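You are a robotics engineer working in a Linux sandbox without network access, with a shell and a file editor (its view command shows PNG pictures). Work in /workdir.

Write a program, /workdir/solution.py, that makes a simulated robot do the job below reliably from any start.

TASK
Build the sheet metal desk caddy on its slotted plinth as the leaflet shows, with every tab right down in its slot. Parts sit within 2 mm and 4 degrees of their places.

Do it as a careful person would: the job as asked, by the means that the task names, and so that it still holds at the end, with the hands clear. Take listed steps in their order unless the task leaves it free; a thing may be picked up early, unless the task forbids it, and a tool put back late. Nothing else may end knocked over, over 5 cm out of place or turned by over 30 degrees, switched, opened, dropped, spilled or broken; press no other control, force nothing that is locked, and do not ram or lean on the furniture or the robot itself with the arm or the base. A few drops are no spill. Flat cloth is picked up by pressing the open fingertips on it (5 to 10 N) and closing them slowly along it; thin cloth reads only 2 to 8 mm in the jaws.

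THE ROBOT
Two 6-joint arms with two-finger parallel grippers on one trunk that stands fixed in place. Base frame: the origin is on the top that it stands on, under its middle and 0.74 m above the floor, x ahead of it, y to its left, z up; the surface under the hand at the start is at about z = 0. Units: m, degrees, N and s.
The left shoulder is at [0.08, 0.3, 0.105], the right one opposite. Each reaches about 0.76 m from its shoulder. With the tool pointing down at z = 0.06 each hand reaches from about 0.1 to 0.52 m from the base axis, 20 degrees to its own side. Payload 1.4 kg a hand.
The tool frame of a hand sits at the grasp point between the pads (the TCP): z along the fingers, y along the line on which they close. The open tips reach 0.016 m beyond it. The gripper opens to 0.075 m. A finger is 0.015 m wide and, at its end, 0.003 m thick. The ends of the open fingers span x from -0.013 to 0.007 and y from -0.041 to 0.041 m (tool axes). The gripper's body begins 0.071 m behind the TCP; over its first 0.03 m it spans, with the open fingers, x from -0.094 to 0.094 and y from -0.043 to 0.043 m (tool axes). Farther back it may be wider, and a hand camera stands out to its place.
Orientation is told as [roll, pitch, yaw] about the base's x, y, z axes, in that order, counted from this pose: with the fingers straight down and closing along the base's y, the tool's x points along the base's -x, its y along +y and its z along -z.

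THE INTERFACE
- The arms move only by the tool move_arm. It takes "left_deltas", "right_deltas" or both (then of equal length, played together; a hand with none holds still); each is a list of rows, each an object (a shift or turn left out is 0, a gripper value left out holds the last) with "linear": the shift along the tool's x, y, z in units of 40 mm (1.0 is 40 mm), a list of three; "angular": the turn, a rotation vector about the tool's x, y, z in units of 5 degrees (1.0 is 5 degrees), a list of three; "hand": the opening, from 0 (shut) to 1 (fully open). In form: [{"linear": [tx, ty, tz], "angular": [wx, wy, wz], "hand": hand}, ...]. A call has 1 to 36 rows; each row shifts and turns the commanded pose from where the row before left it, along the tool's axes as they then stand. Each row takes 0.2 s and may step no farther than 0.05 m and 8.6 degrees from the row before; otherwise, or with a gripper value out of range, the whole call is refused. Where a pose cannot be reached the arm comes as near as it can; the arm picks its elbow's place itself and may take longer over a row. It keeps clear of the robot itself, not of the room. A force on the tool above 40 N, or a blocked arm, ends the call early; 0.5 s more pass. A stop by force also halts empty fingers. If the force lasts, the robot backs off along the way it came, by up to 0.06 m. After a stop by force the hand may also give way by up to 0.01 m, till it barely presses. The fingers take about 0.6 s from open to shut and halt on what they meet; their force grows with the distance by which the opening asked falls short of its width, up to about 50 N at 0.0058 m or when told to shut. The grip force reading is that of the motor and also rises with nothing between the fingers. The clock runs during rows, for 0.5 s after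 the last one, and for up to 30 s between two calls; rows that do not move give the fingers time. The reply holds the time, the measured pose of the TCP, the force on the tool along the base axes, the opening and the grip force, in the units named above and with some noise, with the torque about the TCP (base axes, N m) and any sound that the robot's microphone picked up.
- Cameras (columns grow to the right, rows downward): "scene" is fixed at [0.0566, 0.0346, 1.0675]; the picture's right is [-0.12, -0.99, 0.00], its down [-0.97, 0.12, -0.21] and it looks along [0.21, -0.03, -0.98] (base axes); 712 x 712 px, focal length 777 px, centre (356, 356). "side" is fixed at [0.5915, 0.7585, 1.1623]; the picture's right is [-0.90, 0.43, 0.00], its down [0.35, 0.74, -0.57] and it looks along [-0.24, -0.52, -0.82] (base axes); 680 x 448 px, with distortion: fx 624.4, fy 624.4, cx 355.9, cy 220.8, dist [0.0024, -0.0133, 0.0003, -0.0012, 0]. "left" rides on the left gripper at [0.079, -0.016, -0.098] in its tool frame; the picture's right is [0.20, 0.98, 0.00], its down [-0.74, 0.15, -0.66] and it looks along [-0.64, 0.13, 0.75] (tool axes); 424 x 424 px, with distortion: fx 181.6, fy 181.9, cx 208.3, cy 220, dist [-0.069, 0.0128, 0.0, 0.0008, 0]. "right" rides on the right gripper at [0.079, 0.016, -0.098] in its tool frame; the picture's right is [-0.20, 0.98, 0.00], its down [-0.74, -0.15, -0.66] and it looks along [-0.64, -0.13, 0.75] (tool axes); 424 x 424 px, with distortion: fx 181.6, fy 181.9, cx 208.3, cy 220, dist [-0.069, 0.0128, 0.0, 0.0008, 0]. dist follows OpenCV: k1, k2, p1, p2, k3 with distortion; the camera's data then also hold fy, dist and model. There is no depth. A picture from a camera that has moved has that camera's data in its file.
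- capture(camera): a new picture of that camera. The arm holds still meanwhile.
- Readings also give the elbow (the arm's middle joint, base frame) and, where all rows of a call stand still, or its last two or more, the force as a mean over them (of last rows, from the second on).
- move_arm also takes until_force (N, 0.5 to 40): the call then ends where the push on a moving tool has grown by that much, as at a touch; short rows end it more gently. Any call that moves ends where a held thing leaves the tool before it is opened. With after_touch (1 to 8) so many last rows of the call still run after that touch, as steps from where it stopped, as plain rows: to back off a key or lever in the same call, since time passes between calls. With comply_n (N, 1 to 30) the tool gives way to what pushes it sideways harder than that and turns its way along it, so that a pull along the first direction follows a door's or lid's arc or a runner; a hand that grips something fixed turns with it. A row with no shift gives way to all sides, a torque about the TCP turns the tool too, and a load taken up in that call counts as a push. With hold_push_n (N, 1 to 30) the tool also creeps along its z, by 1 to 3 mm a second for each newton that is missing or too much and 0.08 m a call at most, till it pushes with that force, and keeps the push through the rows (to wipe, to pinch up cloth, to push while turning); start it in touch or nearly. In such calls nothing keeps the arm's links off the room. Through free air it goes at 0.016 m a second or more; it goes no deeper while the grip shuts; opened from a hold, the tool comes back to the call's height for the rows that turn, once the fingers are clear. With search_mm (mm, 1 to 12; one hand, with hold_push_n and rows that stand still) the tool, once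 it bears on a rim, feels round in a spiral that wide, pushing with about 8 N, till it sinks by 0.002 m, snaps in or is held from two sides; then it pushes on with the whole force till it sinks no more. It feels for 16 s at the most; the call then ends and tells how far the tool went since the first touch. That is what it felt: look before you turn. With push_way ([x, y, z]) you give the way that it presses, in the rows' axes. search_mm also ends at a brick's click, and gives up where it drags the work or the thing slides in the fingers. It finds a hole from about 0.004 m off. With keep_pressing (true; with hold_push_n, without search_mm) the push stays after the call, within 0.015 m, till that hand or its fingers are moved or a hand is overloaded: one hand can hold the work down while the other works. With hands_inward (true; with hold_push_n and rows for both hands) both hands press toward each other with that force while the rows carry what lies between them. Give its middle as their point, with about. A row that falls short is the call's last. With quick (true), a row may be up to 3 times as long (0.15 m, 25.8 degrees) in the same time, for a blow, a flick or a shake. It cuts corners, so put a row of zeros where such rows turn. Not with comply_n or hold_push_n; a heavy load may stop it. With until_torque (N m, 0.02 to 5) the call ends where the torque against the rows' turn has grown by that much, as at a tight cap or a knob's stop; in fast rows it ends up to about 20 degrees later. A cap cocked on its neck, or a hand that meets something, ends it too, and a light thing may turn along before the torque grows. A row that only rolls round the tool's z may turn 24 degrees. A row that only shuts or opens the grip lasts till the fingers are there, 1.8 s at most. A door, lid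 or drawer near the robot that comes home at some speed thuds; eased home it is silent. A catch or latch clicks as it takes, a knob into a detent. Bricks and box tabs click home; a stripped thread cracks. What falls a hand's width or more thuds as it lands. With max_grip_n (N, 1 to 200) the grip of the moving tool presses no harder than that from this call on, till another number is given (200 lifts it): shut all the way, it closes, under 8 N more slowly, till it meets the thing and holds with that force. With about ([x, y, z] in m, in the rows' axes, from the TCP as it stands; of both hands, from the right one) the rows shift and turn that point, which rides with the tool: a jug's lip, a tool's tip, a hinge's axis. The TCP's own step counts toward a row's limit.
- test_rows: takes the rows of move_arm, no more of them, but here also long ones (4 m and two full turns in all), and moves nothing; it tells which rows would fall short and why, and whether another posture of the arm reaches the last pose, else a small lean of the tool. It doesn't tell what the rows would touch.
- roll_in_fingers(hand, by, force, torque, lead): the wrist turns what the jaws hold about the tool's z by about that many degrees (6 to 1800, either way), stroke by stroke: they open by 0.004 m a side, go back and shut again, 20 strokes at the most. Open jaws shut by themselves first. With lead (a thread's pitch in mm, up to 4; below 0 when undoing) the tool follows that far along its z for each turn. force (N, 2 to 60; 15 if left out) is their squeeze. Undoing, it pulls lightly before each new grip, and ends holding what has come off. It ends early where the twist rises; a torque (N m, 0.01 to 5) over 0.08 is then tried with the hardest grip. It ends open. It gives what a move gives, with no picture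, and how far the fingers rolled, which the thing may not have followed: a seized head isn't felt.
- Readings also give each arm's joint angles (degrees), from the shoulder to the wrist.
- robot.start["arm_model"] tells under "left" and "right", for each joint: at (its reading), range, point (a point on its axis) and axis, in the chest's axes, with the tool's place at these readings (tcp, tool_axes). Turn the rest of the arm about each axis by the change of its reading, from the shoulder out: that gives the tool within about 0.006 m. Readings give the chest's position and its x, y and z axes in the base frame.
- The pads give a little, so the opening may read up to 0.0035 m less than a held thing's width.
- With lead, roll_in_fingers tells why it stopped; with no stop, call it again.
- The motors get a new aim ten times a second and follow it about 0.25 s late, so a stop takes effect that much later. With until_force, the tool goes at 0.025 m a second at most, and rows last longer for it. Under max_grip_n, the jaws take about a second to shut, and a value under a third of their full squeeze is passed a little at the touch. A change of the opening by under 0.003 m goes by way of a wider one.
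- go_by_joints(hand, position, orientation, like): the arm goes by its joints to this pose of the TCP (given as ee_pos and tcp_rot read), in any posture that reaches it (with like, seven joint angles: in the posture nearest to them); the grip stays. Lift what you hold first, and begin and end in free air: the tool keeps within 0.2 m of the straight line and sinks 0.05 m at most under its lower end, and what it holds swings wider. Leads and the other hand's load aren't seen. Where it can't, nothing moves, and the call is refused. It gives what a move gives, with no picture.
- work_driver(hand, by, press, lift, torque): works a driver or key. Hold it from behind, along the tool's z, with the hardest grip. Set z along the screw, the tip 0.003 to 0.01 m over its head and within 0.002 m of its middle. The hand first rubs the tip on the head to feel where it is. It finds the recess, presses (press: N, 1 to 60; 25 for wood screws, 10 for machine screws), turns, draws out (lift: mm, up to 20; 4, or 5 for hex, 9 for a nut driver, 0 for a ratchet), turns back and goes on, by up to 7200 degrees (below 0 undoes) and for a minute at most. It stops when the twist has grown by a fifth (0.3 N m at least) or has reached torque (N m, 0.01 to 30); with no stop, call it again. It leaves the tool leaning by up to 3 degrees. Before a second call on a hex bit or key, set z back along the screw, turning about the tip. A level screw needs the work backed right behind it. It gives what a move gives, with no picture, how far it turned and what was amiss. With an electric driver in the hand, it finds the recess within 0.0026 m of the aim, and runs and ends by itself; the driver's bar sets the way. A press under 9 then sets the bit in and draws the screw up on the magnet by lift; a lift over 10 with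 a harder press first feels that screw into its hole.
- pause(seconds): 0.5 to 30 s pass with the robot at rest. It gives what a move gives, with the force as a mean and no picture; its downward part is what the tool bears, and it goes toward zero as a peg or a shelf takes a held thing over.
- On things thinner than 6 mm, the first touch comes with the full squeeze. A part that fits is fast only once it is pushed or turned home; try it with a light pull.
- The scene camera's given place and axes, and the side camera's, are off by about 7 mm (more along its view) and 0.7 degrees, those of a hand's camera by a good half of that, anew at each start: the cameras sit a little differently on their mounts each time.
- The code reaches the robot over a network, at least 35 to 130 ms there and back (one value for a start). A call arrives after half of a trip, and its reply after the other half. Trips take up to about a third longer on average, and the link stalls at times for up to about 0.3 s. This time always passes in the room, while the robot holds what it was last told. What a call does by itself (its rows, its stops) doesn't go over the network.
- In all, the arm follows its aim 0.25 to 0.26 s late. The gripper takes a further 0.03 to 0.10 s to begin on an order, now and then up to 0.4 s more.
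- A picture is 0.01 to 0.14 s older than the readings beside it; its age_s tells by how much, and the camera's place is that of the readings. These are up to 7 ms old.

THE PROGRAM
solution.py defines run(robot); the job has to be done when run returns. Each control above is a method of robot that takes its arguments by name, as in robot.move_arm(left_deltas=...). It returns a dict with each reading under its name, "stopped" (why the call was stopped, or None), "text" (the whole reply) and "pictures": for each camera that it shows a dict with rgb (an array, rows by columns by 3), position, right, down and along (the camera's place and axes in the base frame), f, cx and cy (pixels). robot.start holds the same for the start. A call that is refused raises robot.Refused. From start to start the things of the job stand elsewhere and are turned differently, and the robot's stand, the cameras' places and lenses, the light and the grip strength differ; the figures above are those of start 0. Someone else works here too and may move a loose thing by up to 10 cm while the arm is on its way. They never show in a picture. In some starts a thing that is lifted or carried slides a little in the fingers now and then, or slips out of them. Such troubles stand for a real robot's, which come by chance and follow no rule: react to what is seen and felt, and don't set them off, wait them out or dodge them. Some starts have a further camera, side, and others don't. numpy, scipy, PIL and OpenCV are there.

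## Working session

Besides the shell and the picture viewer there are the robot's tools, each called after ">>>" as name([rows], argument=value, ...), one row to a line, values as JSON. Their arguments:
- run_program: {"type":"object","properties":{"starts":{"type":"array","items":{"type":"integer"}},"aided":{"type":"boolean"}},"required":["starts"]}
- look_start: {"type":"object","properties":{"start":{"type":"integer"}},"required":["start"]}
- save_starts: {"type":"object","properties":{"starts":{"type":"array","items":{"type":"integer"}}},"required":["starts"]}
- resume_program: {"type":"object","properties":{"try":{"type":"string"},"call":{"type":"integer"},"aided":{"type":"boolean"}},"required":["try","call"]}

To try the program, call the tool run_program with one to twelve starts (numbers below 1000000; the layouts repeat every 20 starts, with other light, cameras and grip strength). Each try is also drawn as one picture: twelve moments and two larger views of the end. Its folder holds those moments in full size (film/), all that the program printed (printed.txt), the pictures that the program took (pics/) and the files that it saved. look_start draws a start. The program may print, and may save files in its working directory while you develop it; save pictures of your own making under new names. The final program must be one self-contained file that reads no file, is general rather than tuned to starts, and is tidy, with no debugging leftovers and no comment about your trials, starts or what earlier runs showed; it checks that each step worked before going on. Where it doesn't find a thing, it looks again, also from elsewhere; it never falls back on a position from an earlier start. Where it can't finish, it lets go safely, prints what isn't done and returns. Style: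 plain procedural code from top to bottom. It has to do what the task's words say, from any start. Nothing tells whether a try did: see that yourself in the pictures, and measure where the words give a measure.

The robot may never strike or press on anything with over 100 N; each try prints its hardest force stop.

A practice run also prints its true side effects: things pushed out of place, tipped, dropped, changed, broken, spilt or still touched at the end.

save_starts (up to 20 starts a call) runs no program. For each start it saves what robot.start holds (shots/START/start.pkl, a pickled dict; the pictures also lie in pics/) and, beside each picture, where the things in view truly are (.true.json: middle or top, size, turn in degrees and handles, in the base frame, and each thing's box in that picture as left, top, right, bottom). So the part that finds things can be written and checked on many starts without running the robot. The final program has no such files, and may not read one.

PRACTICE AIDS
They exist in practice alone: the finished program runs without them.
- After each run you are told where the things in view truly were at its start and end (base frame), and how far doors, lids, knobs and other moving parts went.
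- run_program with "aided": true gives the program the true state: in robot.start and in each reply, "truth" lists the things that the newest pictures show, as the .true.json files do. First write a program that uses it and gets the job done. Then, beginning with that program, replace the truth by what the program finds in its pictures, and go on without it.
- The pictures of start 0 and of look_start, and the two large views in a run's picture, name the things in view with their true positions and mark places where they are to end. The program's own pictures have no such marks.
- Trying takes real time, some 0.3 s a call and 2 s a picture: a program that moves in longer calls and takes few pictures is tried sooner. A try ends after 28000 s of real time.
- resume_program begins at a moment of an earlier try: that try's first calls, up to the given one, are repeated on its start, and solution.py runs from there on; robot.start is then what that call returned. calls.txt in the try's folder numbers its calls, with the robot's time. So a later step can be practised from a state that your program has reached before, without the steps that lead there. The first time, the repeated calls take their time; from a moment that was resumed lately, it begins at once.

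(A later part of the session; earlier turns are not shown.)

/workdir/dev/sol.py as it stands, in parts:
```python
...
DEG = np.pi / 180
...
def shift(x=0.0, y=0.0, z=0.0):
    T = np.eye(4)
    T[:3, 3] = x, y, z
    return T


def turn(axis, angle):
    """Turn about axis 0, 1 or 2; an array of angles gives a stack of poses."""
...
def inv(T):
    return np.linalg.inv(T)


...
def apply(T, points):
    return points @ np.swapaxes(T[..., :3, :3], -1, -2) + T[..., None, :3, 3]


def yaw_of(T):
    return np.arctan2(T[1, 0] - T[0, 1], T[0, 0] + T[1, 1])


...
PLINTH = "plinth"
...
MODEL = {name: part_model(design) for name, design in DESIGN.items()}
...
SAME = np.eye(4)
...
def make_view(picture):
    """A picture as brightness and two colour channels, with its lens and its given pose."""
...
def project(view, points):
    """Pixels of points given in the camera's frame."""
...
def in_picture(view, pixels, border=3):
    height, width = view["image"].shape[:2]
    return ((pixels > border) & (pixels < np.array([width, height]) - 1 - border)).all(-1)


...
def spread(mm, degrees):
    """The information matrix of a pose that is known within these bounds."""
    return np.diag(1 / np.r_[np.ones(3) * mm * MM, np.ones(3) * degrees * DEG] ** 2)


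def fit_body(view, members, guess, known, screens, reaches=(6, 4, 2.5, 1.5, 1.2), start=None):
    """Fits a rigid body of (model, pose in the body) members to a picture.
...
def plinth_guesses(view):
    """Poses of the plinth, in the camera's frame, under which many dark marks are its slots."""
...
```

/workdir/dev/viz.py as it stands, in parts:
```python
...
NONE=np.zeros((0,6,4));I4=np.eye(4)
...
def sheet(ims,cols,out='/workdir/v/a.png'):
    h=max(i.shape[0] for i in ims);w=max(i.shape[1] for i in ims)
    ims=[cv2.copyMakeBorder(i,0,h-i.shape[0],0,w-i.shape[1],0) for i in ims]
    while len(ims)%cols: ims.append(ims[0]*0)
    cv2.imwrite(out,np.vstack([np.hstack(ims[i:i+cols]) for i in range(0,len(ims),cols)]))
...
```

```bash
cd /workdir && cat src/c_fit.py src/d_find.py dev/build.py dev/viz.py dev/lib0.py dev/t9.py; cat solution.py
```

```text
# ---------------------------------------------------------------- fitting edges in a picture

def make_view(picture):
    """A picture as brightness and two colour channels, with its lens and its given pose."""
    rgb = picture["rgb"].astype(np.float32)
    grey = rgb.reshape(-1, 3)[::7]
    grey = grey[(np.ptp(grey, axis=1) < 0.3 * grey.max(1)) & (grey.max(1) > 40) & (grey.max(1) < 235)]
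    cast = np.median(grey / grey.mean(1, keepdims=True), axis=0) if len(grey) > 100 else np.ones(3)
    rgb = rgb / cast.astype(np.float32)
    luma = rgb @ np.array([0.299, 0.587, 0.114], np.float32)
    axes = np.stack([picture["right"], picture["down"], picture["along"]], 1)
    return dict(image=np.dstack([luma, 0.564 * (rgb[..., 2] - luma), 0.713 * (rgb[..., 0] - luma)]),
                focus=np.array([picture["f"], picture.get("fy", picture["f"])]),
                centre=np.array([picture["cx"], picture["cy"]]),
                dist=np.array(picture.get("dist", np.zeros(5)), float),
                pose=frame(Rotation.from_matrix(axes).as_matrix(), picture["position"]))


def project(view, points):
    """Pixels of points given in the camera's frame."""
    depth = np.maximum(points[..., 2], 5 * MM)
    x, y = np.clip(points[..., 0] / depth, -4, 4), np.clip(points[..., 1] / depth, -4, 4)
    k1, k2, p1, p2, k3 = view["dist"]
    r2 = x * x + y * y
    capped = np.minimum(r2, 3.5)
    radial = 1 + capped * (k1 + capped * (k2 + capped * k3))
    return view["centre"] + view["focus"] * np.stack([x * radial + 2 * p1 * x * y + p2 * (r2 + 2 * x * x),
                                                      y * radial + 2 * p2 * x * y + p1 * (r2 + 2 * y * y)], -1)


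def rays(view, pixels):
    """Directions, in the camera's frame, of pixels."""
    K = np.array([[view["focus"][0], 0, view["centre"][0]], [0, view["focus"][1], view["centre"][1]], [0, 0, 1]])
    flat = cv2.undistortPoints(np.asarray(pixels, float).reshape(-1, 1, 2), K, view["dist"])[:, 0]
    return np.c_[flat, np.ones(len(flat))]


def in_picture(view, pixels, border=3):
    height, width = view["image"].shape[:2]
    return ((pixels > border) & (pixels < np.array([width, height]) - 1 - border)).all(-1)


def visible_edges(view, model, T, screens):
    """The model's edge points that show at pose T (camera's frame), screens being solids in the way.

    Gives points, tangents and outward directions in the model's frame, the edges' kinds,
    and which of them have the background behind them.
    """
    eye = inv(T)[:3, 3]
    edges = [model["edges"]]
    for centre, sx, sy in model["bends"]:
        sight = unit((centre - eye) * [1, 1, 0])
        for n in (np.cross(sight, [0, 0, 1]), -np.cross(sight, [0, 0, 1])):
            if n[0] * sx > 0 and n[1] * sy > 0:
                foot = centre / MM + BEND * n
                edges.append(np.array(edge(foot + [0, 0, 1], foot + [0, 0, model["height"] / MM - 1],
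                                           unit(n - sight), unit(n + sight))))
    edges = np.concatenate(edges)
    sight = unit(eye - edges[:, :3])
    facing1, facing2 = (edges[:, 6:9] * sight).sum(1), (edges[:, 9:12] * sight).sum(1)
    seen = apply(T, edges[:, :3])
    keep = (np.maximum(facing1, facing2) > 0.02) & in_picture(view, project(view, seen)) & (seen[:, 2] > 0.02)
    edges, sight, outline = edges[keep], sight[keep], (np.minimum(facing1, facing2) < 0.02)[keep]
    points, tangents, out = edges[:, :3], edges[:, 3:6], unit(edges[:, 6:9] + edges[:, 9:12])
    across = unit(np.cross(tangents, sight))
    across *= np.sign((across * np.where(edges[:, 12:] > 0, edges[:, 9:12], out)).sum(1) + 1e-9)[:, None]
    keep = ~ray_hits(eye, points + 0.3 * MM * out, model["planes"])
    keep &= ~ray_hits(eye, points, screens @ T, end=0.985, grow=1.2 * MM)
    pixel = norm(eye - points)[:, None] / view["focus"][0]
    outline &= ~ray_hits(eye, points + 1.5 * pixel * across, model["planes"], end=3.0)
    return points[keep], tangents[keep], across[keep], edges[keep, 12], outline[keep]


def paint_of(model):
    return np.array([np.cos(model["hue"] * DEG), np.sin(model["hue"] * DEG)])


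def strongest(response, offsets, reach):
    """For each profile, the offset and strength of the peak that is strong and near."""
    middle = response[:, 1:-1]
    peaks = (middle >= response[:, :-2]) & (middle > response[:, 2:]) & (np.abs(offsets[1:-1]) <= reach)
    best = np.argmax(np.where(peaks, middle, 0) * np.exp(-(offsets[1:-1] / reach) ** 2), axis=1)
    rows = np.arange(len(best))
    a, b, c = response[rows, best], response[rows, best + 1], response[rows, best + 2]
    fine = 0.25 * (a - c) / np.minimum(a - 2 * b + c, -1e-6)
    return offsets[best + 1] + np.clip(fine, -0.25, 0.25), np.where(peaks[rows, best], np.maximum(b, 0), 0)


def measure_edges(view, model, T, seen, reach):
    """How far each edge point lies from its edge in the picture.

    Gives rows of (how the pixel moves with the model's six-vector, offset in pixels, weight).
    """
    points, tangents, across, kinds, outline = seen
    base = project(view, apply(T, points))
    motion = np.stack([(project(view, apply(T, points + 1e-5 * e)) - base) / 1e-5 for e in np.eye(3)], -1)
    along = unit(np.einsum("nij,nj->ni", motion, tangents))
    normal = along[:, ::-1] * [1, -1]
    normal *= np.sign(np.einsum("ni,nij,nj->n", normal, motion, across))[:, None]
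    slope = np.einsum("ni,nij->nj", normal, motion)
    jacobian = np.c_[slope, np.cross(points, slope)]
    steps = np.arange(-np.ceil(reach) - 2, np.ceil(reach) + 2.1, 0.5)
    profile = sum(cv2.remap(view["image"], (base[:, None] + steps[:, None] * normal[:, None] + s * along[:, None])
                            .astype(np.float32), None, cv2.INTER_CUBIC, borderMode=cv2.BORDER_REPLICATE)
                  for s in (-0.7, 0, 0.7)) / 3
    offsets = steps[2:-2]
    luma = (profile[:, 3:-1, 0] - profile[:, 1:-3, 0]) * 0.7 + (profile[:, 4:, 0] - profile[:, :-4, 0]) * 0.15
    offset, strength = strongest(np.where(kinds[:, None] > 0, -luma, np.abs(luma)), offsets, reach)
    weight = np.clip((strength - 2) / 10, 0, 1)
    if model["hue"] is None:
        return np.c_[jacobian, offset, weight]
    paint = profile[..., 1:] @ paint_of(model)
    paint_offset, paint_strength = strongest(paint[:, :-4] - paint[:, 4:], offsets, reach + 0.5)
    paint_weight = np.clip((paint_strength - 2) / 6, 0, 1) * outline
    coarse = reach > 2.5
    return np.r_[np.c_[jacobian, offset, weight * (0.1 if coarse else 1)],
                 np.c_[jacobian, paint_offset, paint_weight * (1 if coarse else 0.3)]]


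def carry(rows, T):
    """Edge rows of a member at pose T within a body, as rows of that body."""
    slope = rows[:, :3] @ T[:3, :3].T
    return np.c_[slope, rows[:, 3:6] @ T[:3, :3].T + np.cross(T[:3, 3], slope), rows[:, 6:]]


def spread(mm, degrees):
    """The information matrix of a pose that is known within these bounds."""
    return np.diag(1 / np.r_[np.ones(3) * mm * MM, np.ones(3) * degrees * DEG] ** 2)


def fit_body(view, members, guess, known, screens, reaches=(6, 4, 2.5, 1.5, 1.2), start=None):
    """Fits a rigid body of (model, pose in the body) members to a picture.

    guess is its pose in the camera's frame and known the information that this guess holds.
    Gives the pose, the information after the fit, and the share and number of edge points matched.
    """
    T = guess if start is None else start
    solids = [model["planes"] @ inv(place) for model, place in members]
    info, share, count = known, 0.0, 0
    for step, reach in enumerate(reaches):
        if step == 0 or step == len(reaches) - 2 or reach > 3:
            seen = [visible_edges(view, model, T @ place,
                                  np.concatenate([screens] + [s @ inv(T) for j, s in enumerate(solids) if j != i]))
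                    for i, (model, place) in enumerate(members)]
        rows = [carry(measure_edges(view, model, T @ place, s, reach), place)
                for (model, place), s in zip(members, seen) if len(s[0])]
        if not rows:
            return dict(pose=T, info=known, share=0.0, count=0)
        hits = np.concatenate([((np.abs(r[:, 6]) < 0.9) & (r[:, 7] > 0.05)).reshape(-1, len(s[0])).any(0)
                               for r, s in zip(rows, [s for s in seen if len(s[0])])])
        share, count = hits.mean(), int(hits.sum())
        rows = np.concatenate(rows)
        jacobian, offset, weight = rows[:, :6], rows[:, 6], rows[:, 7]
        drift, move = untwist(inv(guess) @ T), np.zeros(6)
        for scale in (reach, reach / 2, reach / 3, reach / 3):
            robust = weight / (1 + ((offset - jacobian @ move) / scale) ** 2) ** 2 / (0.4 + 0.15 * reach) ** 2
            info = known + (jacobian * robust[:, None]).T @ jacobian
            move = np.linalg.solve(info, jacobian.T @ (robust * offset) - known @ drift)
        T = T @ twist(move)
    return dict(pose=T, info=info, share=share, count=count)


# ---------------------------------------------------------------- finding things in a picture

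def on_level(view, pixels, height):
    """Where the rays of pixels meet a level plane."""
    eye, directions = view["pose"][:3, 3], rays(view, pixels) @ view["pose"][:3, :3].T
    return eye + directions * ((height - eye[2]) / np.minimum(directions[:, 2], -0.02))[:, None]


def find_mount(view, nominal, opening):
    """A hand camera's pose in its tool's frame, from where its fingers show."""
    model, guess = [(finger_model(opening), SAME)], inv(nominal)
    fits = [fit_body(view, model, guess, spread(5, 0.3), NO_SOLIDS, (6, 3, 1.5, 1.2), shift(x, y, z) @ guess)
            for x, y, z in itertools.product((-6 * MM, 0, 6 * MM), (-6 * MM, 0, 6 * MM), (-4 * MM, 4 * MM))]
    best = max(fits, key=lambda fit: fit["count"])
    return inv(best["pose"]), best["share"]


def slot_marks(view):
    """Pixels, and places at the plinth's height, of dark marks that have a slot's size."""
    luma = cv2.GaussianBlur(view["image"][..., 0], (0, 0), 0.6)
    size = 2 * int(2 + 2.5 * MM * view["focus"][0] / max(view["pose"][2, 3], 0.08)) + 1
    ground = cv2.morphologyEx(luma, cv2.MORPH_CLOSE, np.ones((size, size), np.uint8))
    dark = (luma < 0.8 * ground) & (ground > 0.75 * np.median(luma))
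    count, labels, stats, centres = cv2.connectedComponentsWithStats(dark.astype(np.uint8))
    marks = []
    for i in range(1, count):
        x, y, width, height, area = stats[i]
        if 3 <= area <= 600:
            rows, columns = np.nonzero(labels[y:y + height, x:x + width] == i)
            points = on_level(view, np.c_[columns + x, rows + y], PLINTH_TOP)[:, :2]
            short, long = np.sqrt(12 * np.maximum(np.linalg.eigvalsh(np.cov(points.T)), 0))
            if 7 * MM < long < 20 * MM and short < 0.65 * long:
                marks.append([*centres[i], *points.mean(0)])
    return np.array(marks).reshape(-1, 4)


def plinth_guesses(view):
    """Poses of the plinth, in the camera's frame, under which many dark marks are its slots."""
    marks = slot_marks(view)
    if len(marks) < 5:
        return []
    centres = MODEL[PLINTH]["slots"].mean(1)
    slots, spots = centres[:, 0] + 1j * centres[:, 1], marks[:, 2] + 1j * marks[:, 3]
    gaps = np.abs(spots[:, None] - spots)
    i, j = np.nonzero(np.triu((gaps > 0.025) & (gaps < 0.08)))
    pick = np.random.default_rng(0).permutation(len(i))[:600]
    i, j = i[pick], j[pick]
    a, b = np.nonzero(~np.eye(len(slots), dtype=bool))
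    ratio = (spots[j] - spots[i])[:, None] / (slots[b] - slots[a])
    pair, match = np.nonzero(np.abs(np.abs(ratio) - 1) < 0.08)
    spin = ratio[pair, match]
    origin = spots[i[pair]] - spin * slots[a[match]]
    grid = np.full((1000, 1000), 255, np.uint8)

    def cells(z):
        return (np.clip(z.real / 0.002 + 400, 0, 999).astype(int), np.clip(z.imag / 0.002 + 500, 0, 999).astype(int))

    grid[cells(spots)] = 0
    nearness = np.exp(-(cv2.distanceTransform(grid, cv2.DIST_L2, 3) / 2.0) ** 2)
    scores = nearness[cells(origin[:, None] + spin[:, None] * slots)].sum(1)
    guesses, taken = [], []
    for k in np.argsort(-scores)[:60]:
        if scores[k] < 3.5 or len(guesses) == 5:
            break
        if any(abs(origin[k] - origin[m]) < 0.008 and abs(spin[k] - spin[m]) < 0.15 for m in taken):
            continue
        taken.append(k)
        rough = inv(view["pose"]) @ shift(origin[k].real, origin[k].imag, PLINTH_TOP) @ turn(2, np.angle(spin[k]))

        def misses(v):
            offsets = project(view, apply(rough @ twist(v), centres))[:, None] - marks[:, :2]
            nearest = offsets[np.arange(len(centres)), norm(offsets).argmin(1)]
            return np.r_[nearest.ravel(), v[:3] / 0.02, v[3:] / 0.06]

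        v = np.zeros(6)
        for tolerance in (0.004 * view["focus"][0] / norm(rough[:3, 3]), 1.0):
            v = least_squares(misses, v, loss="cauchy", f_scale=tolerance, x_scale="jac", max_nfev=15).x
        guesses.append(rough @ twist(v))
    return guesses


import glob,sys,os
src=''.join(open(f).read() for f in sorted(glob.glob('/workdir/src/*.py'))).rstrip()+'\n'
open('/workdir/dev/sol.py','w').write(src)
import sys;sys.path.insert(0,'/workdir/dev')
import build
from sol import *
import pickle,json
np.set_printoptions(precision=3,suppress=True,linewidth=170)
NONE=np.zeros((0,6,4));I4=np.eye(4)
def nice(v): return np.round(np.r_[v[:3]/MM,v[3:]/DEG],2)
def draw(rgb,view,items,box=None,S=4,gamma=.75,wire=()):
    """items: (model,T_cam,screens)"""
    pts=[];
    for m,T,sc in items:
        s=visible_edges(view,m,T,sc);pts.append((project(view,apply(T,s[0])),s[4]))
    if box is None:
        a=pts[0][0];box=[*np.maximum(a.min(0)-10,0).astype(int),*(a.max(0)+10).astype(int)]
    im=rgb[box[1]:box[3],box[0]:box[2],::-1];im=(255*(im/255)**gamma).astype(np.uint8)
    im=cv2.resize(im,None,fx=S,fy=S,interpolation=cv2.INTER_CUBIC)
    f=lambda p:tuple(int(x) for x in np.round(((p-box[:2])+.5)*S*16-8))
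    for a,o in pts:
        for p,k in zip(a,o): cv2.circle(im,f(p),18,(255,0,255) if k else (255,255,0),-1,cv2.LINE_AA,4)
    for B in wire:
        for i in range(8):
            for b in (1,2,4):
                if not i&b:
                    L=project(view,np.linspace(B[i],B[i|b],6))
                    for p,q in zip(L,L[1:]): cv2.line(im,f(p),f(q),(0,255,0),1,cv2.LINE_AA,4)
    return im
def sheet(ims,cols,out='/workdir/v/a.png'):
    h=max(i.shape[0] for i in ims);w=max(i.shape[1] for i in ims)
    ims=[cv2.copyMakeBorder(i,0,h-i.shape[0],0,w-i.shape[1],0) for i in ims]
    while len(ims)%cols: ims.append(ims[0]*0)
    cv2.imwrite(out,np.vstack([np.hstack(ims[i:i+cols]) for i in range(0,len(ims),cols)]))
def caps(run):
    L=pickle.load(open(f'/workdir/runs/{run}/log.pkl','rb'));out={}
    for i,(n,k,o) in enumerate(L):
        if 'clock' in o: last=o
        if n=='capture': out[i]=(k['camera'],o['pictures'][k['camera']],last)
    return out
import numpy as np, pickle, time, os
from scipy.spatial.transform import Rotation as Ro
np.set_printoptions(precision=4,suppress=True,linewidth=170)
R0=np.diag([-1.,1,-1])
def rpy(r): return Ro.from_euler('xyz',r,degrees=True).as_matrix()@R0
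def torpy(R): return Ro.from_matrix(R@R0.T).as_euler('xyz',degrees=True)
def mk(R,p):
    T=np.eye(4);T[:3,:3]=R;T[:3,3]=p;return T
def pose(r,s): return mk(rpy(r[s+'_tcp_rot']),r[s+'_ee_pos'])
def rot(v): return Ro.from_rotvec(v).as_matrix()
def rv(R): return Ro.from_matrix(R).as_rotvec()
class Log:
    def __init__(s,robot): s.r=robot;s.L=[('start',{},robot.start)];s.start=robot.start;s.Refused=robot.Refused
    def __getattr__(s,n):
        f=getattr(s.r,n)
        def g(**k):
            t=time.time();o=f(**k);s.L.append((n,k,o));s.dt=time.time()-t;return o
        return g
    def save(s): pickle.dump(s.L,open('log.pkl','wb'))
def rows_to(A,B,hand=None,step=.03,ang=6,n=None):
    d=B[:3,3]-A[:3,3];w=rv(A[:3,:3].T@B[:3,:3])
    n=n or max(1,int(np.ceil(max(np.linalg.norm(d)/step,np.degrees(np.linalg.norm(w))/ang))))
    out=[]
    for i in range(n):
        R=A[:3,:3]@rot(w*i/n)
        r={'linear':[float(x) for x in R.T@d/n/.04],'angular':[float(x) for x in np.degrees(w)/n/5]}
        if hand is not None: r['hand']=hand
        out.append(r)
    return out
def show(r,s,C=None,tag=''):
    T=pose(r,s)
    e='' if C is None else ' err %s %s'%(np.round((T[:3,3]-C[:3,3])*1000,1),np.round(np.degrees(rv(T[:3,:3]@C[:3,:3].T)),1))
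    print(tag,'t',r['clock'],s,r[s+'_ee_pos'],r[s+'_tcp_rot'],e,'F',r[s+'_ft_force'],'w',r[s+'_grip_width'],r[s+'_grip_force'],'q',r[s+'_joint angles'],r['stopped'])
from viz import *
H={n:[] for n in DESIGN};ims=[];LE=[]
for s in range(20):
    d=pickle.load(open(f'shots/{s}/start.pkl','rb'))
    for cam in ('scene','left','right'):
        v=make_view(d['pictures'][cam])
        for t in json.load(open(f'shots/{s}/pics/000_{cam}.true.json'))['things']:
            if t['name'] in H:
                b=t['box'];im=v['image'][b[1]:b[3],b[0]:b[2]].reshape(-1,3);c=norm(im[:,1:])
                if t['name']=='note pocket':
                    if cam=='scene' or len(ims)<40: 
                        x,y=(b[0]+b[2])//2,(b[1]+b[3])//2;p=np.pad(d['pictures'][cam]['rgb'],((60,60),(60,60),(0,0)));ims.append(p[y:y+120,x:x+120,::-1])
                    continue
                if len(c) and (c>9).sum()>60:
                    k=c>max(9,.6*np.percentile(c,98));a=np.degrees(np.arctan2(im[k,2],im[k,1]));H[t['name']].append((np.median(a),np.median(c[k]),np.median(c[k]/im[k,0]),np.median(im[k,0])))
for n,h in H.items():
    if h: print(n,len(h),[np.percentile(np.array(h)[:,i],[0,10,50,90,100]).round(2 if i==2 else 0) for i in range(4)])
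sheet(ims[:36],12)
import sys,os
sys.path.insert(0,'/workdir/dev')
from sol import *
from lib0 import Log,torpy
import pickle
def run(robot):
    R=Log(robot);rng=np.random.default_rng(1)
    t={x['name']:x for x in robot.start['truth']};pc=np.array(t['slotted plinth']['centre']);lx=t['leaflet']['centre'][0]-.0965
    base={'left':np.array([.06,.3,.105]),'right':np.array([.06,-.3,.105])}
    V=np.concatenate([fingers(.075),HAND_BODY]).reshape(-1,3);C={};cmd=[]
    def safe(h,q):
        T=tool_at(base[h],q);P=apply(T,V);F=link_frames(base[h],q)
        return (q>LOW+.06).all() and (q<HIGH-.06).all() and P[...,2].min()>.125 and (P[...,0]-lx-.48*P[...,2]).max()<-.04 and np.hypot(P[...,0],P[...,1]).min()>.09 and F[3][...,2,3].min()>.2 and P[...,1].min()>-.48
    def go(h,q1):
        q0=joints_for(base[h],C[h]);n=1
        while True:
            P=tool_at(base[h],np.linspace(q0,q1,n+1));D=np.array([untwist(inv(a)@b) for a,b in zip(P,P[1:])])
            if norm(D[:,:3]).max()<.045 and norm(D[:,3:]).max()<8*DEG: break
            n+=1
        rows=[{'linear':list(map(float,d[:3]/.04)),'angular':list(map(float,d[3:]/DEG/5))} for d in D]
        while rows: r=R.move_arm(**{h+'_deltas':rows[:36]});rows=rows[36:]
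        C[h]=P[-1];cmd.append((len(R.L)-1,h,C[h],q0,q1));return r
    try:
        for h in HANDS:
            T=shift(.34,base[h][1],.155)@FINGERS_DOWN
            r=R.go_by_joints(hand=h,position=[float(x) for x in T[:3,3]],orientation=[0,0,0]);C[h]=T;print(r[h+'_ee_pos'],r[h+'_tcp_rot'],r['clock'])
            go(h,np.array([0,-25,5,70,0,0])*DEG)
        for h in HANDS:
            X=inv(read_tool(robot.start,h))@make_view(robot.start['pictures'][h])['pose'];n=0
            while n<22:
                q0=joints_for(base[h],C[h])
                T=shift(*(pc+rng.normal(size=3)*[.08,.08,0]+[0,0,rng.uniform(.135,.19)]))@twist([0,0,0,*rng.normal(size=2)*.35,0])@turn(2,rng.uniform(-4,4))@FINGERS_DOWN
                q=joints_for(base[h],T)
                if not np.isfinite(q).all() or not safe(h,np.linspace(q0,q,20)): continue
                p=(inv(T@X)@[*pc,1])[:3]
                if p[2]<.1 or abs(p[0]/p[2])>.6 or not -.9<p[1]/p[2]<-.3: continue
                go(h,q);R.capture(camera=h);n+=1
                if n%4==0:
                    for sg in (1,-1):
                        d=sg*np.array([1,1,-1,1,1,1])*1.5*DEG
                        go(h,q+d);go(h,q);R.capture(camera=h)
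            q0=joints_for(base[h],C[h]);q=np.array([0,-25,5,70,0,0])*DEG;m=q.copy();m[0]=q0[0];m[5]=q0[5];go(h,m);go(h,q)
    finally: R.save();pickle.dump(cmd,open('cmd.pkl','wb'))
```

```bash
cd /workdir && sed -i "s/if t\['name'\] in H:/if t['name'] in H and 'box' in t:/" dev/t9.py && PYTHONPATH=dev python dev/t9.py; python - <<'E'
import json
print(json.dumps(json.load(open('/workdir/shots/0/pics/000_scene.true.json')))[:2500])
E
```

```text
{"time_s": 0.0, "things": [{"name": "slotted plinth", "centre": [0.247, 0.019, 0.009], "size": [0.22, 0.122, 0.018], "yaw": -28.0, "tilt": 0, "foot_top_z": [0.0, 0.018], "box": [277, 282, 416, 461]}, {"name": "tall letter pocket", "centre": [0.359, 0.397, 0.047], "size": [0.086, 0.041, 0.093], "yaw": -65.0, "tilt": 0, "foot_top_z": [0.0, 0.093], "box": [69, 281, 103, 321]}, {"name": "note pocket", "centre": [0.519, -0.236, 0.029], "size": [0.086, 0.041, 0.058], "yaw": 78.0, "tilt": 0, "foot_top_z": [0.0, 0.058], "box": [469, 136, 537, 184]}, {"name": "tall pen tube", "centre": [0.291, -0.234, 0.049], "size": [0.032, 0.032, 0.098], "yaw": 64.0, "tilt": 0, "foot_top_z": [0.0, 0.098], "box": [510, 287, 554, 332]}, {"name": "middle pen tube", "centre": [0.287, 0.218, 0.039], "size": [0.032, 0.032, 0.078], "yaw": -174.0, "tilt": 0, "foot_top_z": [0.0, 0.078], "box": [177, 335, 214, 372]}, {"name": "short pen tube", "centre": [0.422, -0.326, 0.029], "size": [0.032, 0.032, 0.058], "yaw": -33.0, "tilt": 0, "foot_top_z": [0.0, 0.058], "box": [558, 196, 596, 237]}, {"name": "clip well", "centre": [0.212, 0.222, 0.016], "size": [0.044, 0.036, 0.032], "yaw": -75.0, "tilt": 0, "foot_top_z": [0.0, 0.032], "box": [180, 393, 221, 432]}, {"name": "ticket pocket", "centre": [0.41, -0.165, 0.023], "size": [0.05, 0.031, 0.046], "yaw": 133.0, "tilt":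 0, "foot_top_z": [0.0, 0.046], "box": [443, 215, 485, 263]}, {"name": "leaflet", "centre": [0.57, 0.094, 0.133], "size": [0.42, 0.193, 0.265], "yaw": -87.0, "tilt": 0, "foot_top_z": [0.0, 0.265], "box": [57, 0, 424, 246]}]}Traceback (most recent call last):
  File "/workdir/dev/t9.py", line 1, in <module>
    from viz import *
  File "/workdir/dev/viz.py", line 3, in <module>
    from sol import *
  File "/workdir/dev/sol.py", line 8, in <module>
    import cv2
ModuleNotFoundError: No module named 'cv2'
```

View /workdir/v/a.png

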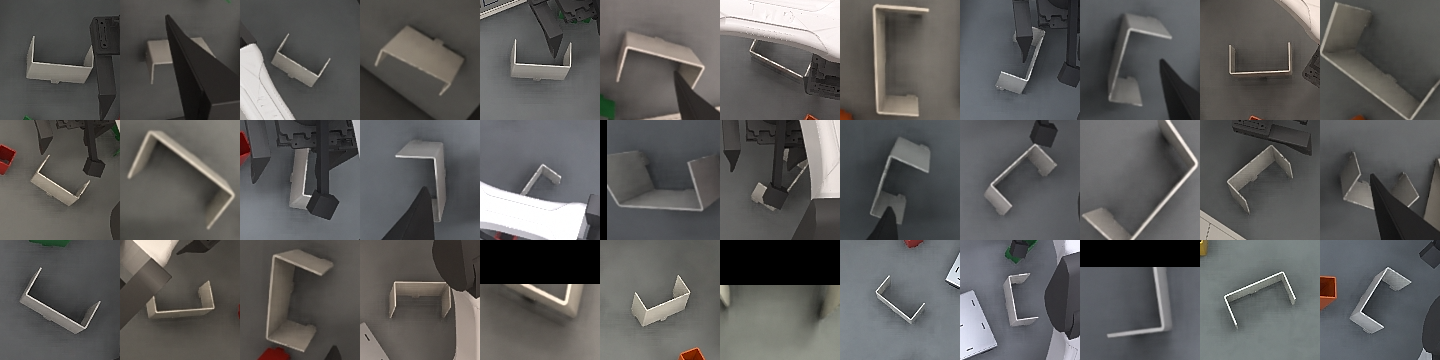

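```bash
cd /workdir && cat > dev/t10.py <<'E'
from viz import *
ims=[]
for s in (0,3,7,10,13,17):
    d=pickle.load(open(f'shots/{s}/start.pkl','rb'))
    for cam in ('scene',):
        v=make_view(d['pictures'][cam]);im=cv2.GaussianBlur(v['image'],(0,0),.8)
        a=143*DEG;p=(im[...,1]*np.cos(a)+im[...,2]*np.sin(a))/(im[...,0]+10)
        ims.append(cv2.resize(cv2.applyColorMap(np.clip(p/.2*255+64,0,255).astype(np.uint8),cv2.COLORMAP_TURBO),(480,480),interpolation=cv2.INTER_AREA))
sheet(ims,3)
E
python dev/t10.py
```

```text
(no output)
```

View /workdir/v/a.png

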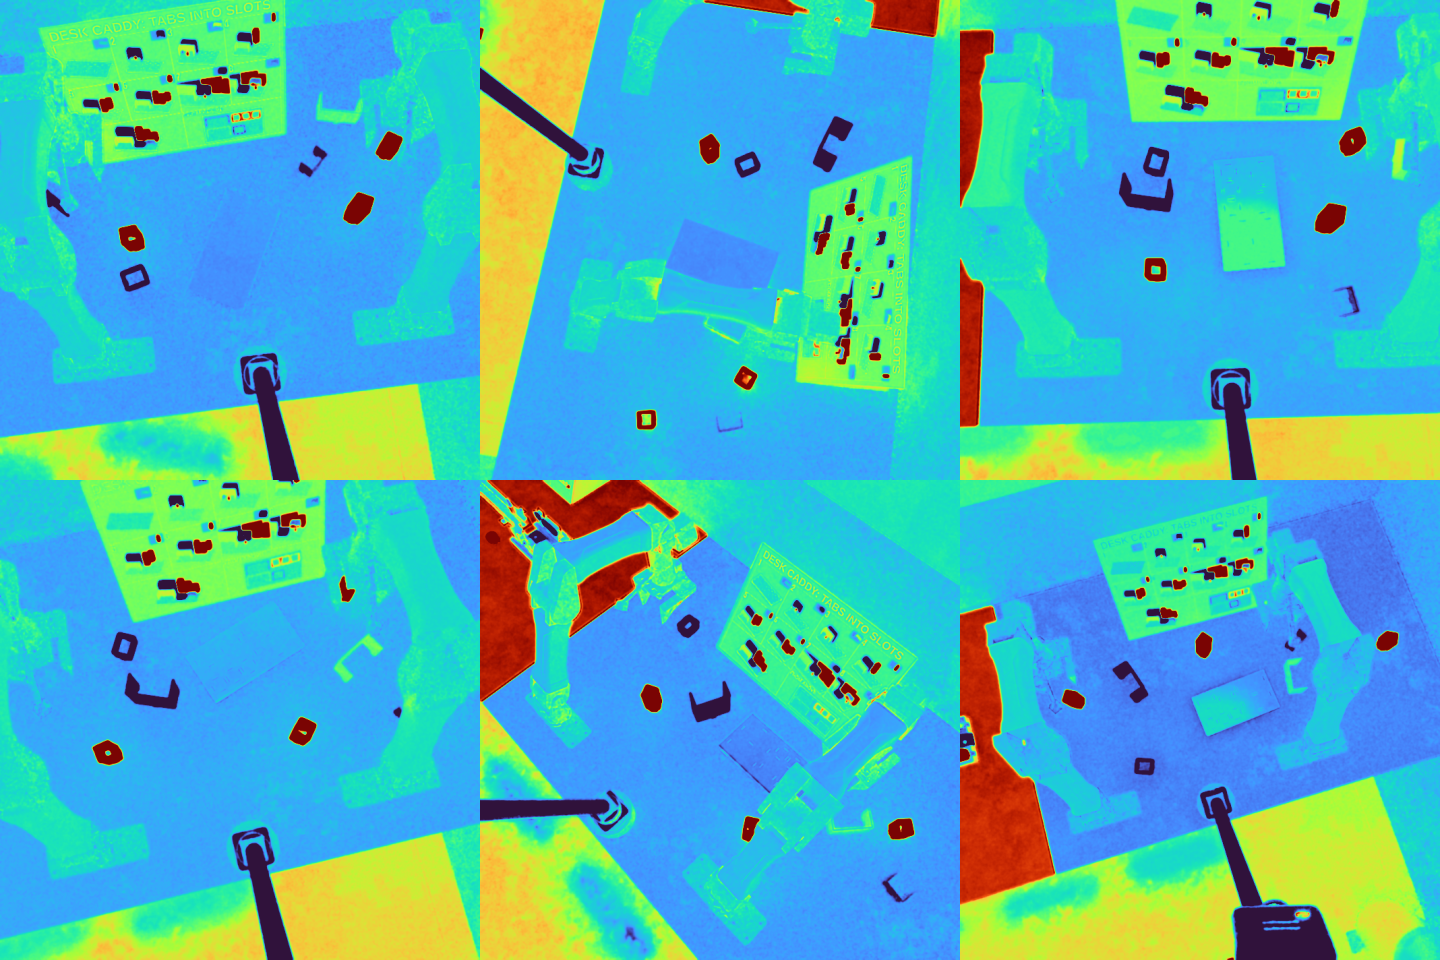

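```bash
cd /workdir && cat > dev/t11.py <<'E'
from viz import *
def truthT(t):
    return shift(*t['centre'][:2],0)@turn(2,t['yaw']*DEG)
def scene(s):
    d=pickle.load(open(f'shots/{s}/start.pkl','rb'));v=make_view(d['pictures']['scene'])
    tr={t['name']:t for t in json.load(open(f'shots/{s}/pics/000_scene.true.json'))['things']}
    fits=[fit_body(v,[(MODEL[PLINTH],SAME)],g,spread(10,.7),NONE,(2,1.5,1.2)) for g in plinth_guesses(v)]
    f=max(fits,key=lambda f:f['count'])
    P=truthT(tr['slotted plinth'])@shift(z=.018)
    # keep the given tilt, correct place and yaw
    W=v['pose']@f['pose'];D=turn(2,yaw_of(P)-yaw_of(W))
    C=D@v['pose'];C[:3,3]+=P[:3,3]-(C@f['pose'])[:3,3]
    v['pose']=C
    return d,v,tr
if __name__=='__main__':
  for s in range(20):
    d,v,tr=scene(s);im=cv2.GaussianBlur(v['image'],(0,0),1)
    a=143*DEG;p=(im[...,1]*np.cos(a)+im[...,2]*np.sin(a))/(im[...,0]+10)
    L=truthT(tr['leaflet'])
    m=((p>.035)&(im[...,0]>1.3*np.median(im[...,0]))).astype(np.float32)
    best=[]
    for lean in range(10,45):
      for dy in np.arange(-.01,.011,.002):
        u,w=np.meshgrid(np.arange(-.25,.25,.004),np.arange(-.1,1.1,.01))
        P=np.stack([u,-.0965+dy+w*.265*np.tan(lean*DEG),w*.265],-1).reshape(-1,3)
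        ins=((abs(u)<.21)&(w>0)&(w<1)).ravel()
        px=project(v,apply(inv(v['pose'])@L,P));ok=in_picture(v,px)
        val=m[px[ok,1].round().astype(int),px[ok,0].round().astype(int)]
        best.append((val[ins[ok]].mean()-val[~ins[ok]].mean(),lean,round(dy,3)))
    k=v['image'][px[ok&ins,1].round().astype(int),px[ok&ins,0].round().astype(int),0]
    print(s,max(best),np.median(k),np.median(im[...,0]),np.median(p[px[ok&ins,1].round().astype(int),px[ok&ins,0].round().astype(int)]))
E
python dev/t11.py
```

```text
0 (np.float32(0.21594694), 24, np.float64(0.006)) 136.59538 86.44033 0.03300738607953657
1 (np.float32(0.09767567), 16, np.float64(0.01)) 136.23468 85.60998 0.02846265457256074
2 (np.float32(0.2297034), 24, np.float64(0.004)) 180.811 105.545334 0.03287666849420342
3 (np.float32(0.39933848), 29, np.float64(0.004)) 136.4546 100.12227 0.03141644518411037
4 (np.float32(0.6141936), 30, np.float64(0.0)) 172.1811 105.39827 0.040610477439170276
5 (np.float32(0.10174787), 25, np.float64(0.01)) 90.05782 98.825 0.028041555790785298
6 (np.float32(0.04169884), 16, np.float64(0.01)) 161.13928 98.516785 0.02036611362550843
7 (np.float32(0.5924105), 25, np.float64(0.002)) 212.39828 129.76172 0.03882114291649312
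8 (np.float32(0.08532561), 15, np.float64(0.004)) 126.3593 121.10911 0.021595556455689408
9 (np.float32(0.55200255), 29, np.float64(0.0)) 163.70006 95.03081 0.035997419859529034
10 (np.float32(0.5898425), 27, np.float64(0.002)) 171.95508 104.1469 0.0390312461510103
11 (np.float32(0.48654976), 29, np.float64(0.0)) 149.04364 95.16638 0.036184853840338815
12 (np.float32(0.58136064), 29, np.float64(0.002)) 158.82295 88.62184 0.038762250555471264
13 (np.float32(0.049714286), 27, np.float64(0.01)) 139.99454 98.7323 0.023511653984683613
14 (np.float32(0.15038095), 13, np.float64(0.004)) 145.92032 99.60712 0.027864406383573747
15 (np.float32(0.048658755), 18, np.float64(0.008)) 184.28244 111.88924 0.0167697240797749
16 (np.float32(0.04721493), 10, np.float64(0.004)) 154.74753 111.78697 0.023987788314759742
17 (np.float32(0.053925354), 17, np.float64(0.01)) 178.54158 106.11569 0.023757170689039403
18 (np.float32(0.48216474), 10, np.float64(0.002)) 192.43329 113.11813 0.033656940618678285
19 (np.float32(0.5885365), 29, np.float64(0.002)) 172.40224 107.46187 0.03781792663941068
```

```bash
cd /workdir && cat > dev/t12.py <<'E'
from t11 import *
ims=[]
for s in range(20):
    d,v,tr=scene(s);im=cv2.GaussianBlur(v['image'],(0,0),1)
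    a=143*DEG;p=(im[...,1]*np.cos(a)+im[...,2]*np.sin(a))/(im[...,0]+10)
    L=truthT(tr['leaflet'])
    def at(img,P):
        px=project(v,apply(inv(v['pose']),P));ok=in_picture(v,px);px=px[ok].round().astype(int);return img[px[:,1],px[:,0]],ok
    X,Y=np.meshgrid(np.arange(0,.45,.01),np.arange(-.2,.2,.01));G=np.stack([X,Y,0*X],-1).reshape(-1,3)
    t0=np.percentile(at(p,G)[0],[10,25,50]);l0=np.percentile(at(im[...,0],G)[0],[25,50])
    m=((p>t0[1]+.025)&(im[...,0]>1.0*l0[1])).astype(np.float32)
    best=[]
    for lean in range(20,40):
      for dy in np.arange(-.01,.011,.002):
        u,w=np.meshgrid(np.arange(-.25,.25,.004),np.arange(-.1,1.1,.01))
        P=np.stack([u,-.0965+dy+w*.265*np.tan(lean*DEG),w*.265],-1).reshape(-1,3)
        ins=((abs(u)<.21)&(w>0)&(w<1)).ravel()
        val,ok=at(m,apply(L,P))
        best.append((round(float((val[ins[ok]]-.4).sum()),0),lean,round(float(dy),3)))
    n=tr['note pocket'];N=truthT(n)@shift(z=TAB)
    c=apply(N,MODEL['note pocket']['cloud']);
    print(s,max(best),'table',t0,l0,'leaf',np.percentile(at(p,apply(L,P[ins]))[0],[25,50,75])-t0[1],'note',(np.percentile(at(p,c)[0],[25,50,75])-t0[1]) if at(p,c)[1].any() else '')
    if s in (5,6,8,15,16,18): ims.append(cv2.resize((m*255).astype(np.uint8),(400,400))[...,None].repeat(3,2))
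sheet(ims,3)
E
python dev/t12.py
```

```text
0 (3602.0, 29, 0.004) table [-0.013 -0.01  -0.008] [88.155 91.934] leaf [0.035 0.043 0.046] note [0.026 0.036 0.041]
1 (4270.0, 29, 0.002) table [-0.014 -0.011 -0.009] [ 96.325 104.443] leaf [0.025 0.041 0.043] note [0.022 0.028 0.039]
2 (3663.0, 24, 0.002) table [-0.012 -0.009 -0.008] [110.286 116.134] leaf [0.033 0.042 0.045] note [0.029 0.036 0.039]
3 (3529.0, 28, 0.01) table [-0.013 -0.006 -0.004] [112.686 118.412] leaf [0.023 0.039 0.043] note [0.026 0.031 0.038]
4 (4014.0, 29, 0.002) table [-0.009 -0.007 -0.005] [110.468 117.559] leaf [0.032 0.048 0.05 ] note [0.022 0.035 0.039]
5 (3444.0, 28, 0.01) table [-0.017 -0.011 -0.007] [ 94.251 103.849] leaf [0.025 0.042 0.046] note [0.031 0.039 0.051]
6 (3917.0, 25, 0.002) table [-0.023 -0.014 -0.012] [110.697 116.38 ] leaf [0.024 0.035 0.041] note [0.023 0.029 0.035]
7 (3911.0, 20, 0.002) table [-0.01  -0.006 -0.004] [130.765 139.983] leaf [0.038 0.045 0.047] note [0.015 0.027 0.046]
8 (3199.0, 28, 0.01) table [-0.019 -0.015 -0.012] [138.724 146.191] leaf [0.023 0.043 0.048] note [0.031 0.035 0.036]
9 (4593.0, 29, 0.002) table [-0.01  -0.008 -0.006] [ 96.497 103.995] leaf [0.031 0.044 0.046] note [0.021 0.028 0.034]
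10 (3644.0, 20, 0.002) table [-0.009 -0.007 -0.005] [105.872 114.328] leaf [0.038 0.046 0.047] note [0.032 0.036 0.04 ]
11 (3467.0, 25, 0.004) table [-0.009 -0.007 -0.006] [ 96.893 103.619] leaf [0.03  0.043 0.046] note [0.03  0.036 0.043]
12 (4294.0, 24, 0.006) table [-0.008 -0.006 -0.005] [91.621 96.652] leaf [0.037 0.045 0.047] note [0.03  0.033 0.037]
13 (4053.0, 29, 0.0) table [-0.016 -0.011 -0.009] [100.488 106.66 ] leaf [0.024 0.036 0.039] note [0.026 0.031 0.037]
14 (3300.0, 29, 0.002) table [-0.013 -0.008 -0.005] [ 96.785 107.255] leaf [0.027 0.036 0.041] note [0.029 0.035 0.047]
15 (2408.0, 21, 0.002) table [-0.013 -0.011 -0.009] [118.277 128.484] leaf [0.019 0.029 0.036] note [0.025 0.033 0.037]
16 (4031.0, 29, 0.004) table [-0.024 -0.022 -0.02 ] [117.099 125.504] leaf [0.029 0.048 0.051] note [0.025 0.031 0.034]
17 (4128.0, 29, 0.002) table [-0.022 -0.018 -0.016] [120.96  129.547] leaf [0.024 0.043 0.046] note [0.03  0.036 0.039]
18 (4313.0, 24, 0.002) table [-0.007 -0.005 -0.004] [117.421 124.929] leaf [0.032 0.039 0.044] note [0.022 0.027 0.034]
19 (4370.0, 29, 0.002) table [-0.011 -0.01  -0.008] [106.765 114.844] leaf [0.026 0.048 0.05 ] note [0.029 0.041 0.045]
```

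```bash
cd /workdir && python - <<'E'
import re
p='src/c_fit.py';s=open(p).read()
old=s[s.index("    cast = np.median("):s.index("    rgb = rgb / cast")]
new='''    cast = np.ones(3)
    if len(grey) > 100:
        # The table, the coolest grey in sight, counts as neutral.
        smooth = cv2.blur(rgb, (5, 5)).reshape(-1, 3)[::7][plain]
        warmth = smooth[:, 0] / smooth[:, 2]
        low, high = np.percentile(warmth, (15, 45))
        cast = smooth[(warmth >= low) & (warmth <= high)].mean(0)
        cast /= cast.mean()
'''
s=s.replace(old,new)
s=s.replace('''    grey = grey[(np.ptp(grey, axis=1) < 0.3 * grey.max(1)) & (grey.max(1) > 40) & (grey.max(1) < 235)]
''','''    plain = (np.ptp(grey, axis=1) < 0.3 * grey.max(1)) & (grey.max(1) > 50) & (grey.max(1) < 235)
''').replace("if len(grey) > 100:","if plain.sum() > 100:")
s=s.replace("smooth = cv2.blur(rgb, (5, 5)).reshape(-1, 3)[::7][plain]","grey = grey[plain]").replace("warmth = smooth[:, 0] / smooth[:, 2]","warmth = grey[:, 0] / grey[:, 2]").replace("cast = smooth[","cast = grey[").replace("grey = rgb.reshape(-1, 3)[::7]","grey = cv2.blur(rgb, (5, 5)).reshape(-1, 3)[::7]")
open(p,'w').write(s)
E
sed -n 1,28p src/c_fit.py; python dev/t9.py; python dev/t12.py | cut -c1-140 | head -8
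```

```text
# ---------------------------------------------------------------- fitting edges in a picture

def make_view(picture):
    """A picture as brightness and two colour channels, with its lens and its given pose."""
    rgb = picture["rgb"].astype(np.float32)
    grey = cv2.blur(rgb, (5, 5)).reshape(-1, 3)[::7]
    plain = (np.ptp(grey, axis=1) < 0.3 * grey.max(1)) & (grey.max(1) > 50) & (grey.max(1) < 235)
    cast = np.ones(3)
    if plain.sum() > 100:
        # The table, the coolest grey in sight, counts as neutral.
        grey = grey[plain]
        warmth = grey[:, 0] / grey[:, 2]
        low, high = np.percentile(warmth, (15, 45))
        cast = grey[(warmth >= low) & (warmth <= high)].mean(0)
        cast /= cast.mean()
    rgb = rgb / cast.astype(np.float32)
    luma = rgb @ np.array([0.299, 0.587, 0.114], np.float32)
    axes = np.stack([picture["right"], picture["down"], picture["along"]], 1)
    return dict(image=np.dstack([luma, 0.564 * (rgb[..., 2] - luma), 0.713 * (rgb[..., 0] - luma)]),
                focus=np.array([picture["f"], picture.get("fy", picture["f"])]),
                centre=np.array([picture["cx"], picture["cy"]]),
                dist=np.array(picture.get("dist", np.zeros(5)), float),
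                pose=frame(Rotation.from_matrix(axes).as_matrix(), picture["position"]))


def project(view, points):
    """Pixels of points given in the camera's frame."""
    depth = np.maximum(points[..., 2], 5 * MM)
tall letter pocket 29 [array([-65., -64., -63., -61., -61.]), array([10., 14., 18., 23., 28.]), array([0.12, 0.22, 0.31, 0.52, 0.54]), array([ 37.,  40.,  51.,  81., 110.])]
tall pen tube 30 [array([121., 122., 124., 127., 129.]), array([29., 36., 46., 54., 60.]), array([0.41, 0.5 , 0.62, 0.74, 0.8 ]), array([ 49.,  57.,  76.,  95., 104.])]
middle pen tube 27 [array([148., 149., 151., 152., 153.]), array([33., 37., 42., 52., 59.]), array([0.24, 0.33, 0.43, 0.51, 0.55]), array([ 76.,  89., 101., 131., 173.])]
short pen tube 30 [array([109., 110., 110., 111., 112.]), array([29., 33., 40., 48., 62.]), array([0.35, 0.44, 0.78, 1.08, 1.31]), array([26., 39., 55., 77., 99.])]
clip well 29 [array([-26., -26., -23., -22., -20.]), array([18., 20., 23., 28., 30.]), array([0.22, 0.31, 0.4 , 0.71, 0.78]), array([ 30.,  33.,  56.,  80., 106.])]
ticket pocket 26 [array([-120., -118., -117., -115.,  127.]), array([12., 15., 18., 25., 51.]), array([0.16, 0.19, 0.32, 0.44, 0.76]), array([ 35.,  38.,  63.,  94., 108.])]
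0 (3603.0, 29, 0.004) table [-0.005 -0.003 -0.001] [88.314 92.098] leaf [0.035 0.043 0.046] note [0.026 0.036 0.041]
1 (4277.0, 29, 0.002) table [-0.006 -0.003 -0.001] [ 96.523 104.656] leaf [0.025 0.041 0.044] note [0.022 0.028 0.039]
2 (3666.0, 24, 0.002) table [-0.005 -0.003 -0.001] [110.401 116.257] leaf [0.033 0.042 0.045] note [0.029 0.036 0.039]
3 (3529.0, 28, 0.01) table [-0.009 -0.002  0.   ] [112.853 118.586] leaf [0.023 0.039 0.043] note [0.026 0.031 0.038]
4 (4015.0, 29, 0.002) table [-0.005 -0.002 -0.   ] [110.645 117.747] leaf [0.032 0.048 0.05 ] note [0.021 0.035 0.039]
5 (3448.0, 28, 0.01) table [-0.011 -0.005 -0.001] [ 94.408 104.033] leaf [0.024 0.042 0.046] note [0.031 0.039 0.051]
6 (3923.0, 25, 0.002) table [-0.012 -0.004 -0.002] [110.985 116.685] leaf [0.023 0.036 0.041] note [0.023 0.029 0.035]
7 (3909.0, 20, 0.002) table [-0.005 -0.002  0.001] [130.992 140.229] leaf [0.038 0.045 0.047] note [0.014 0.027 0.046]
```

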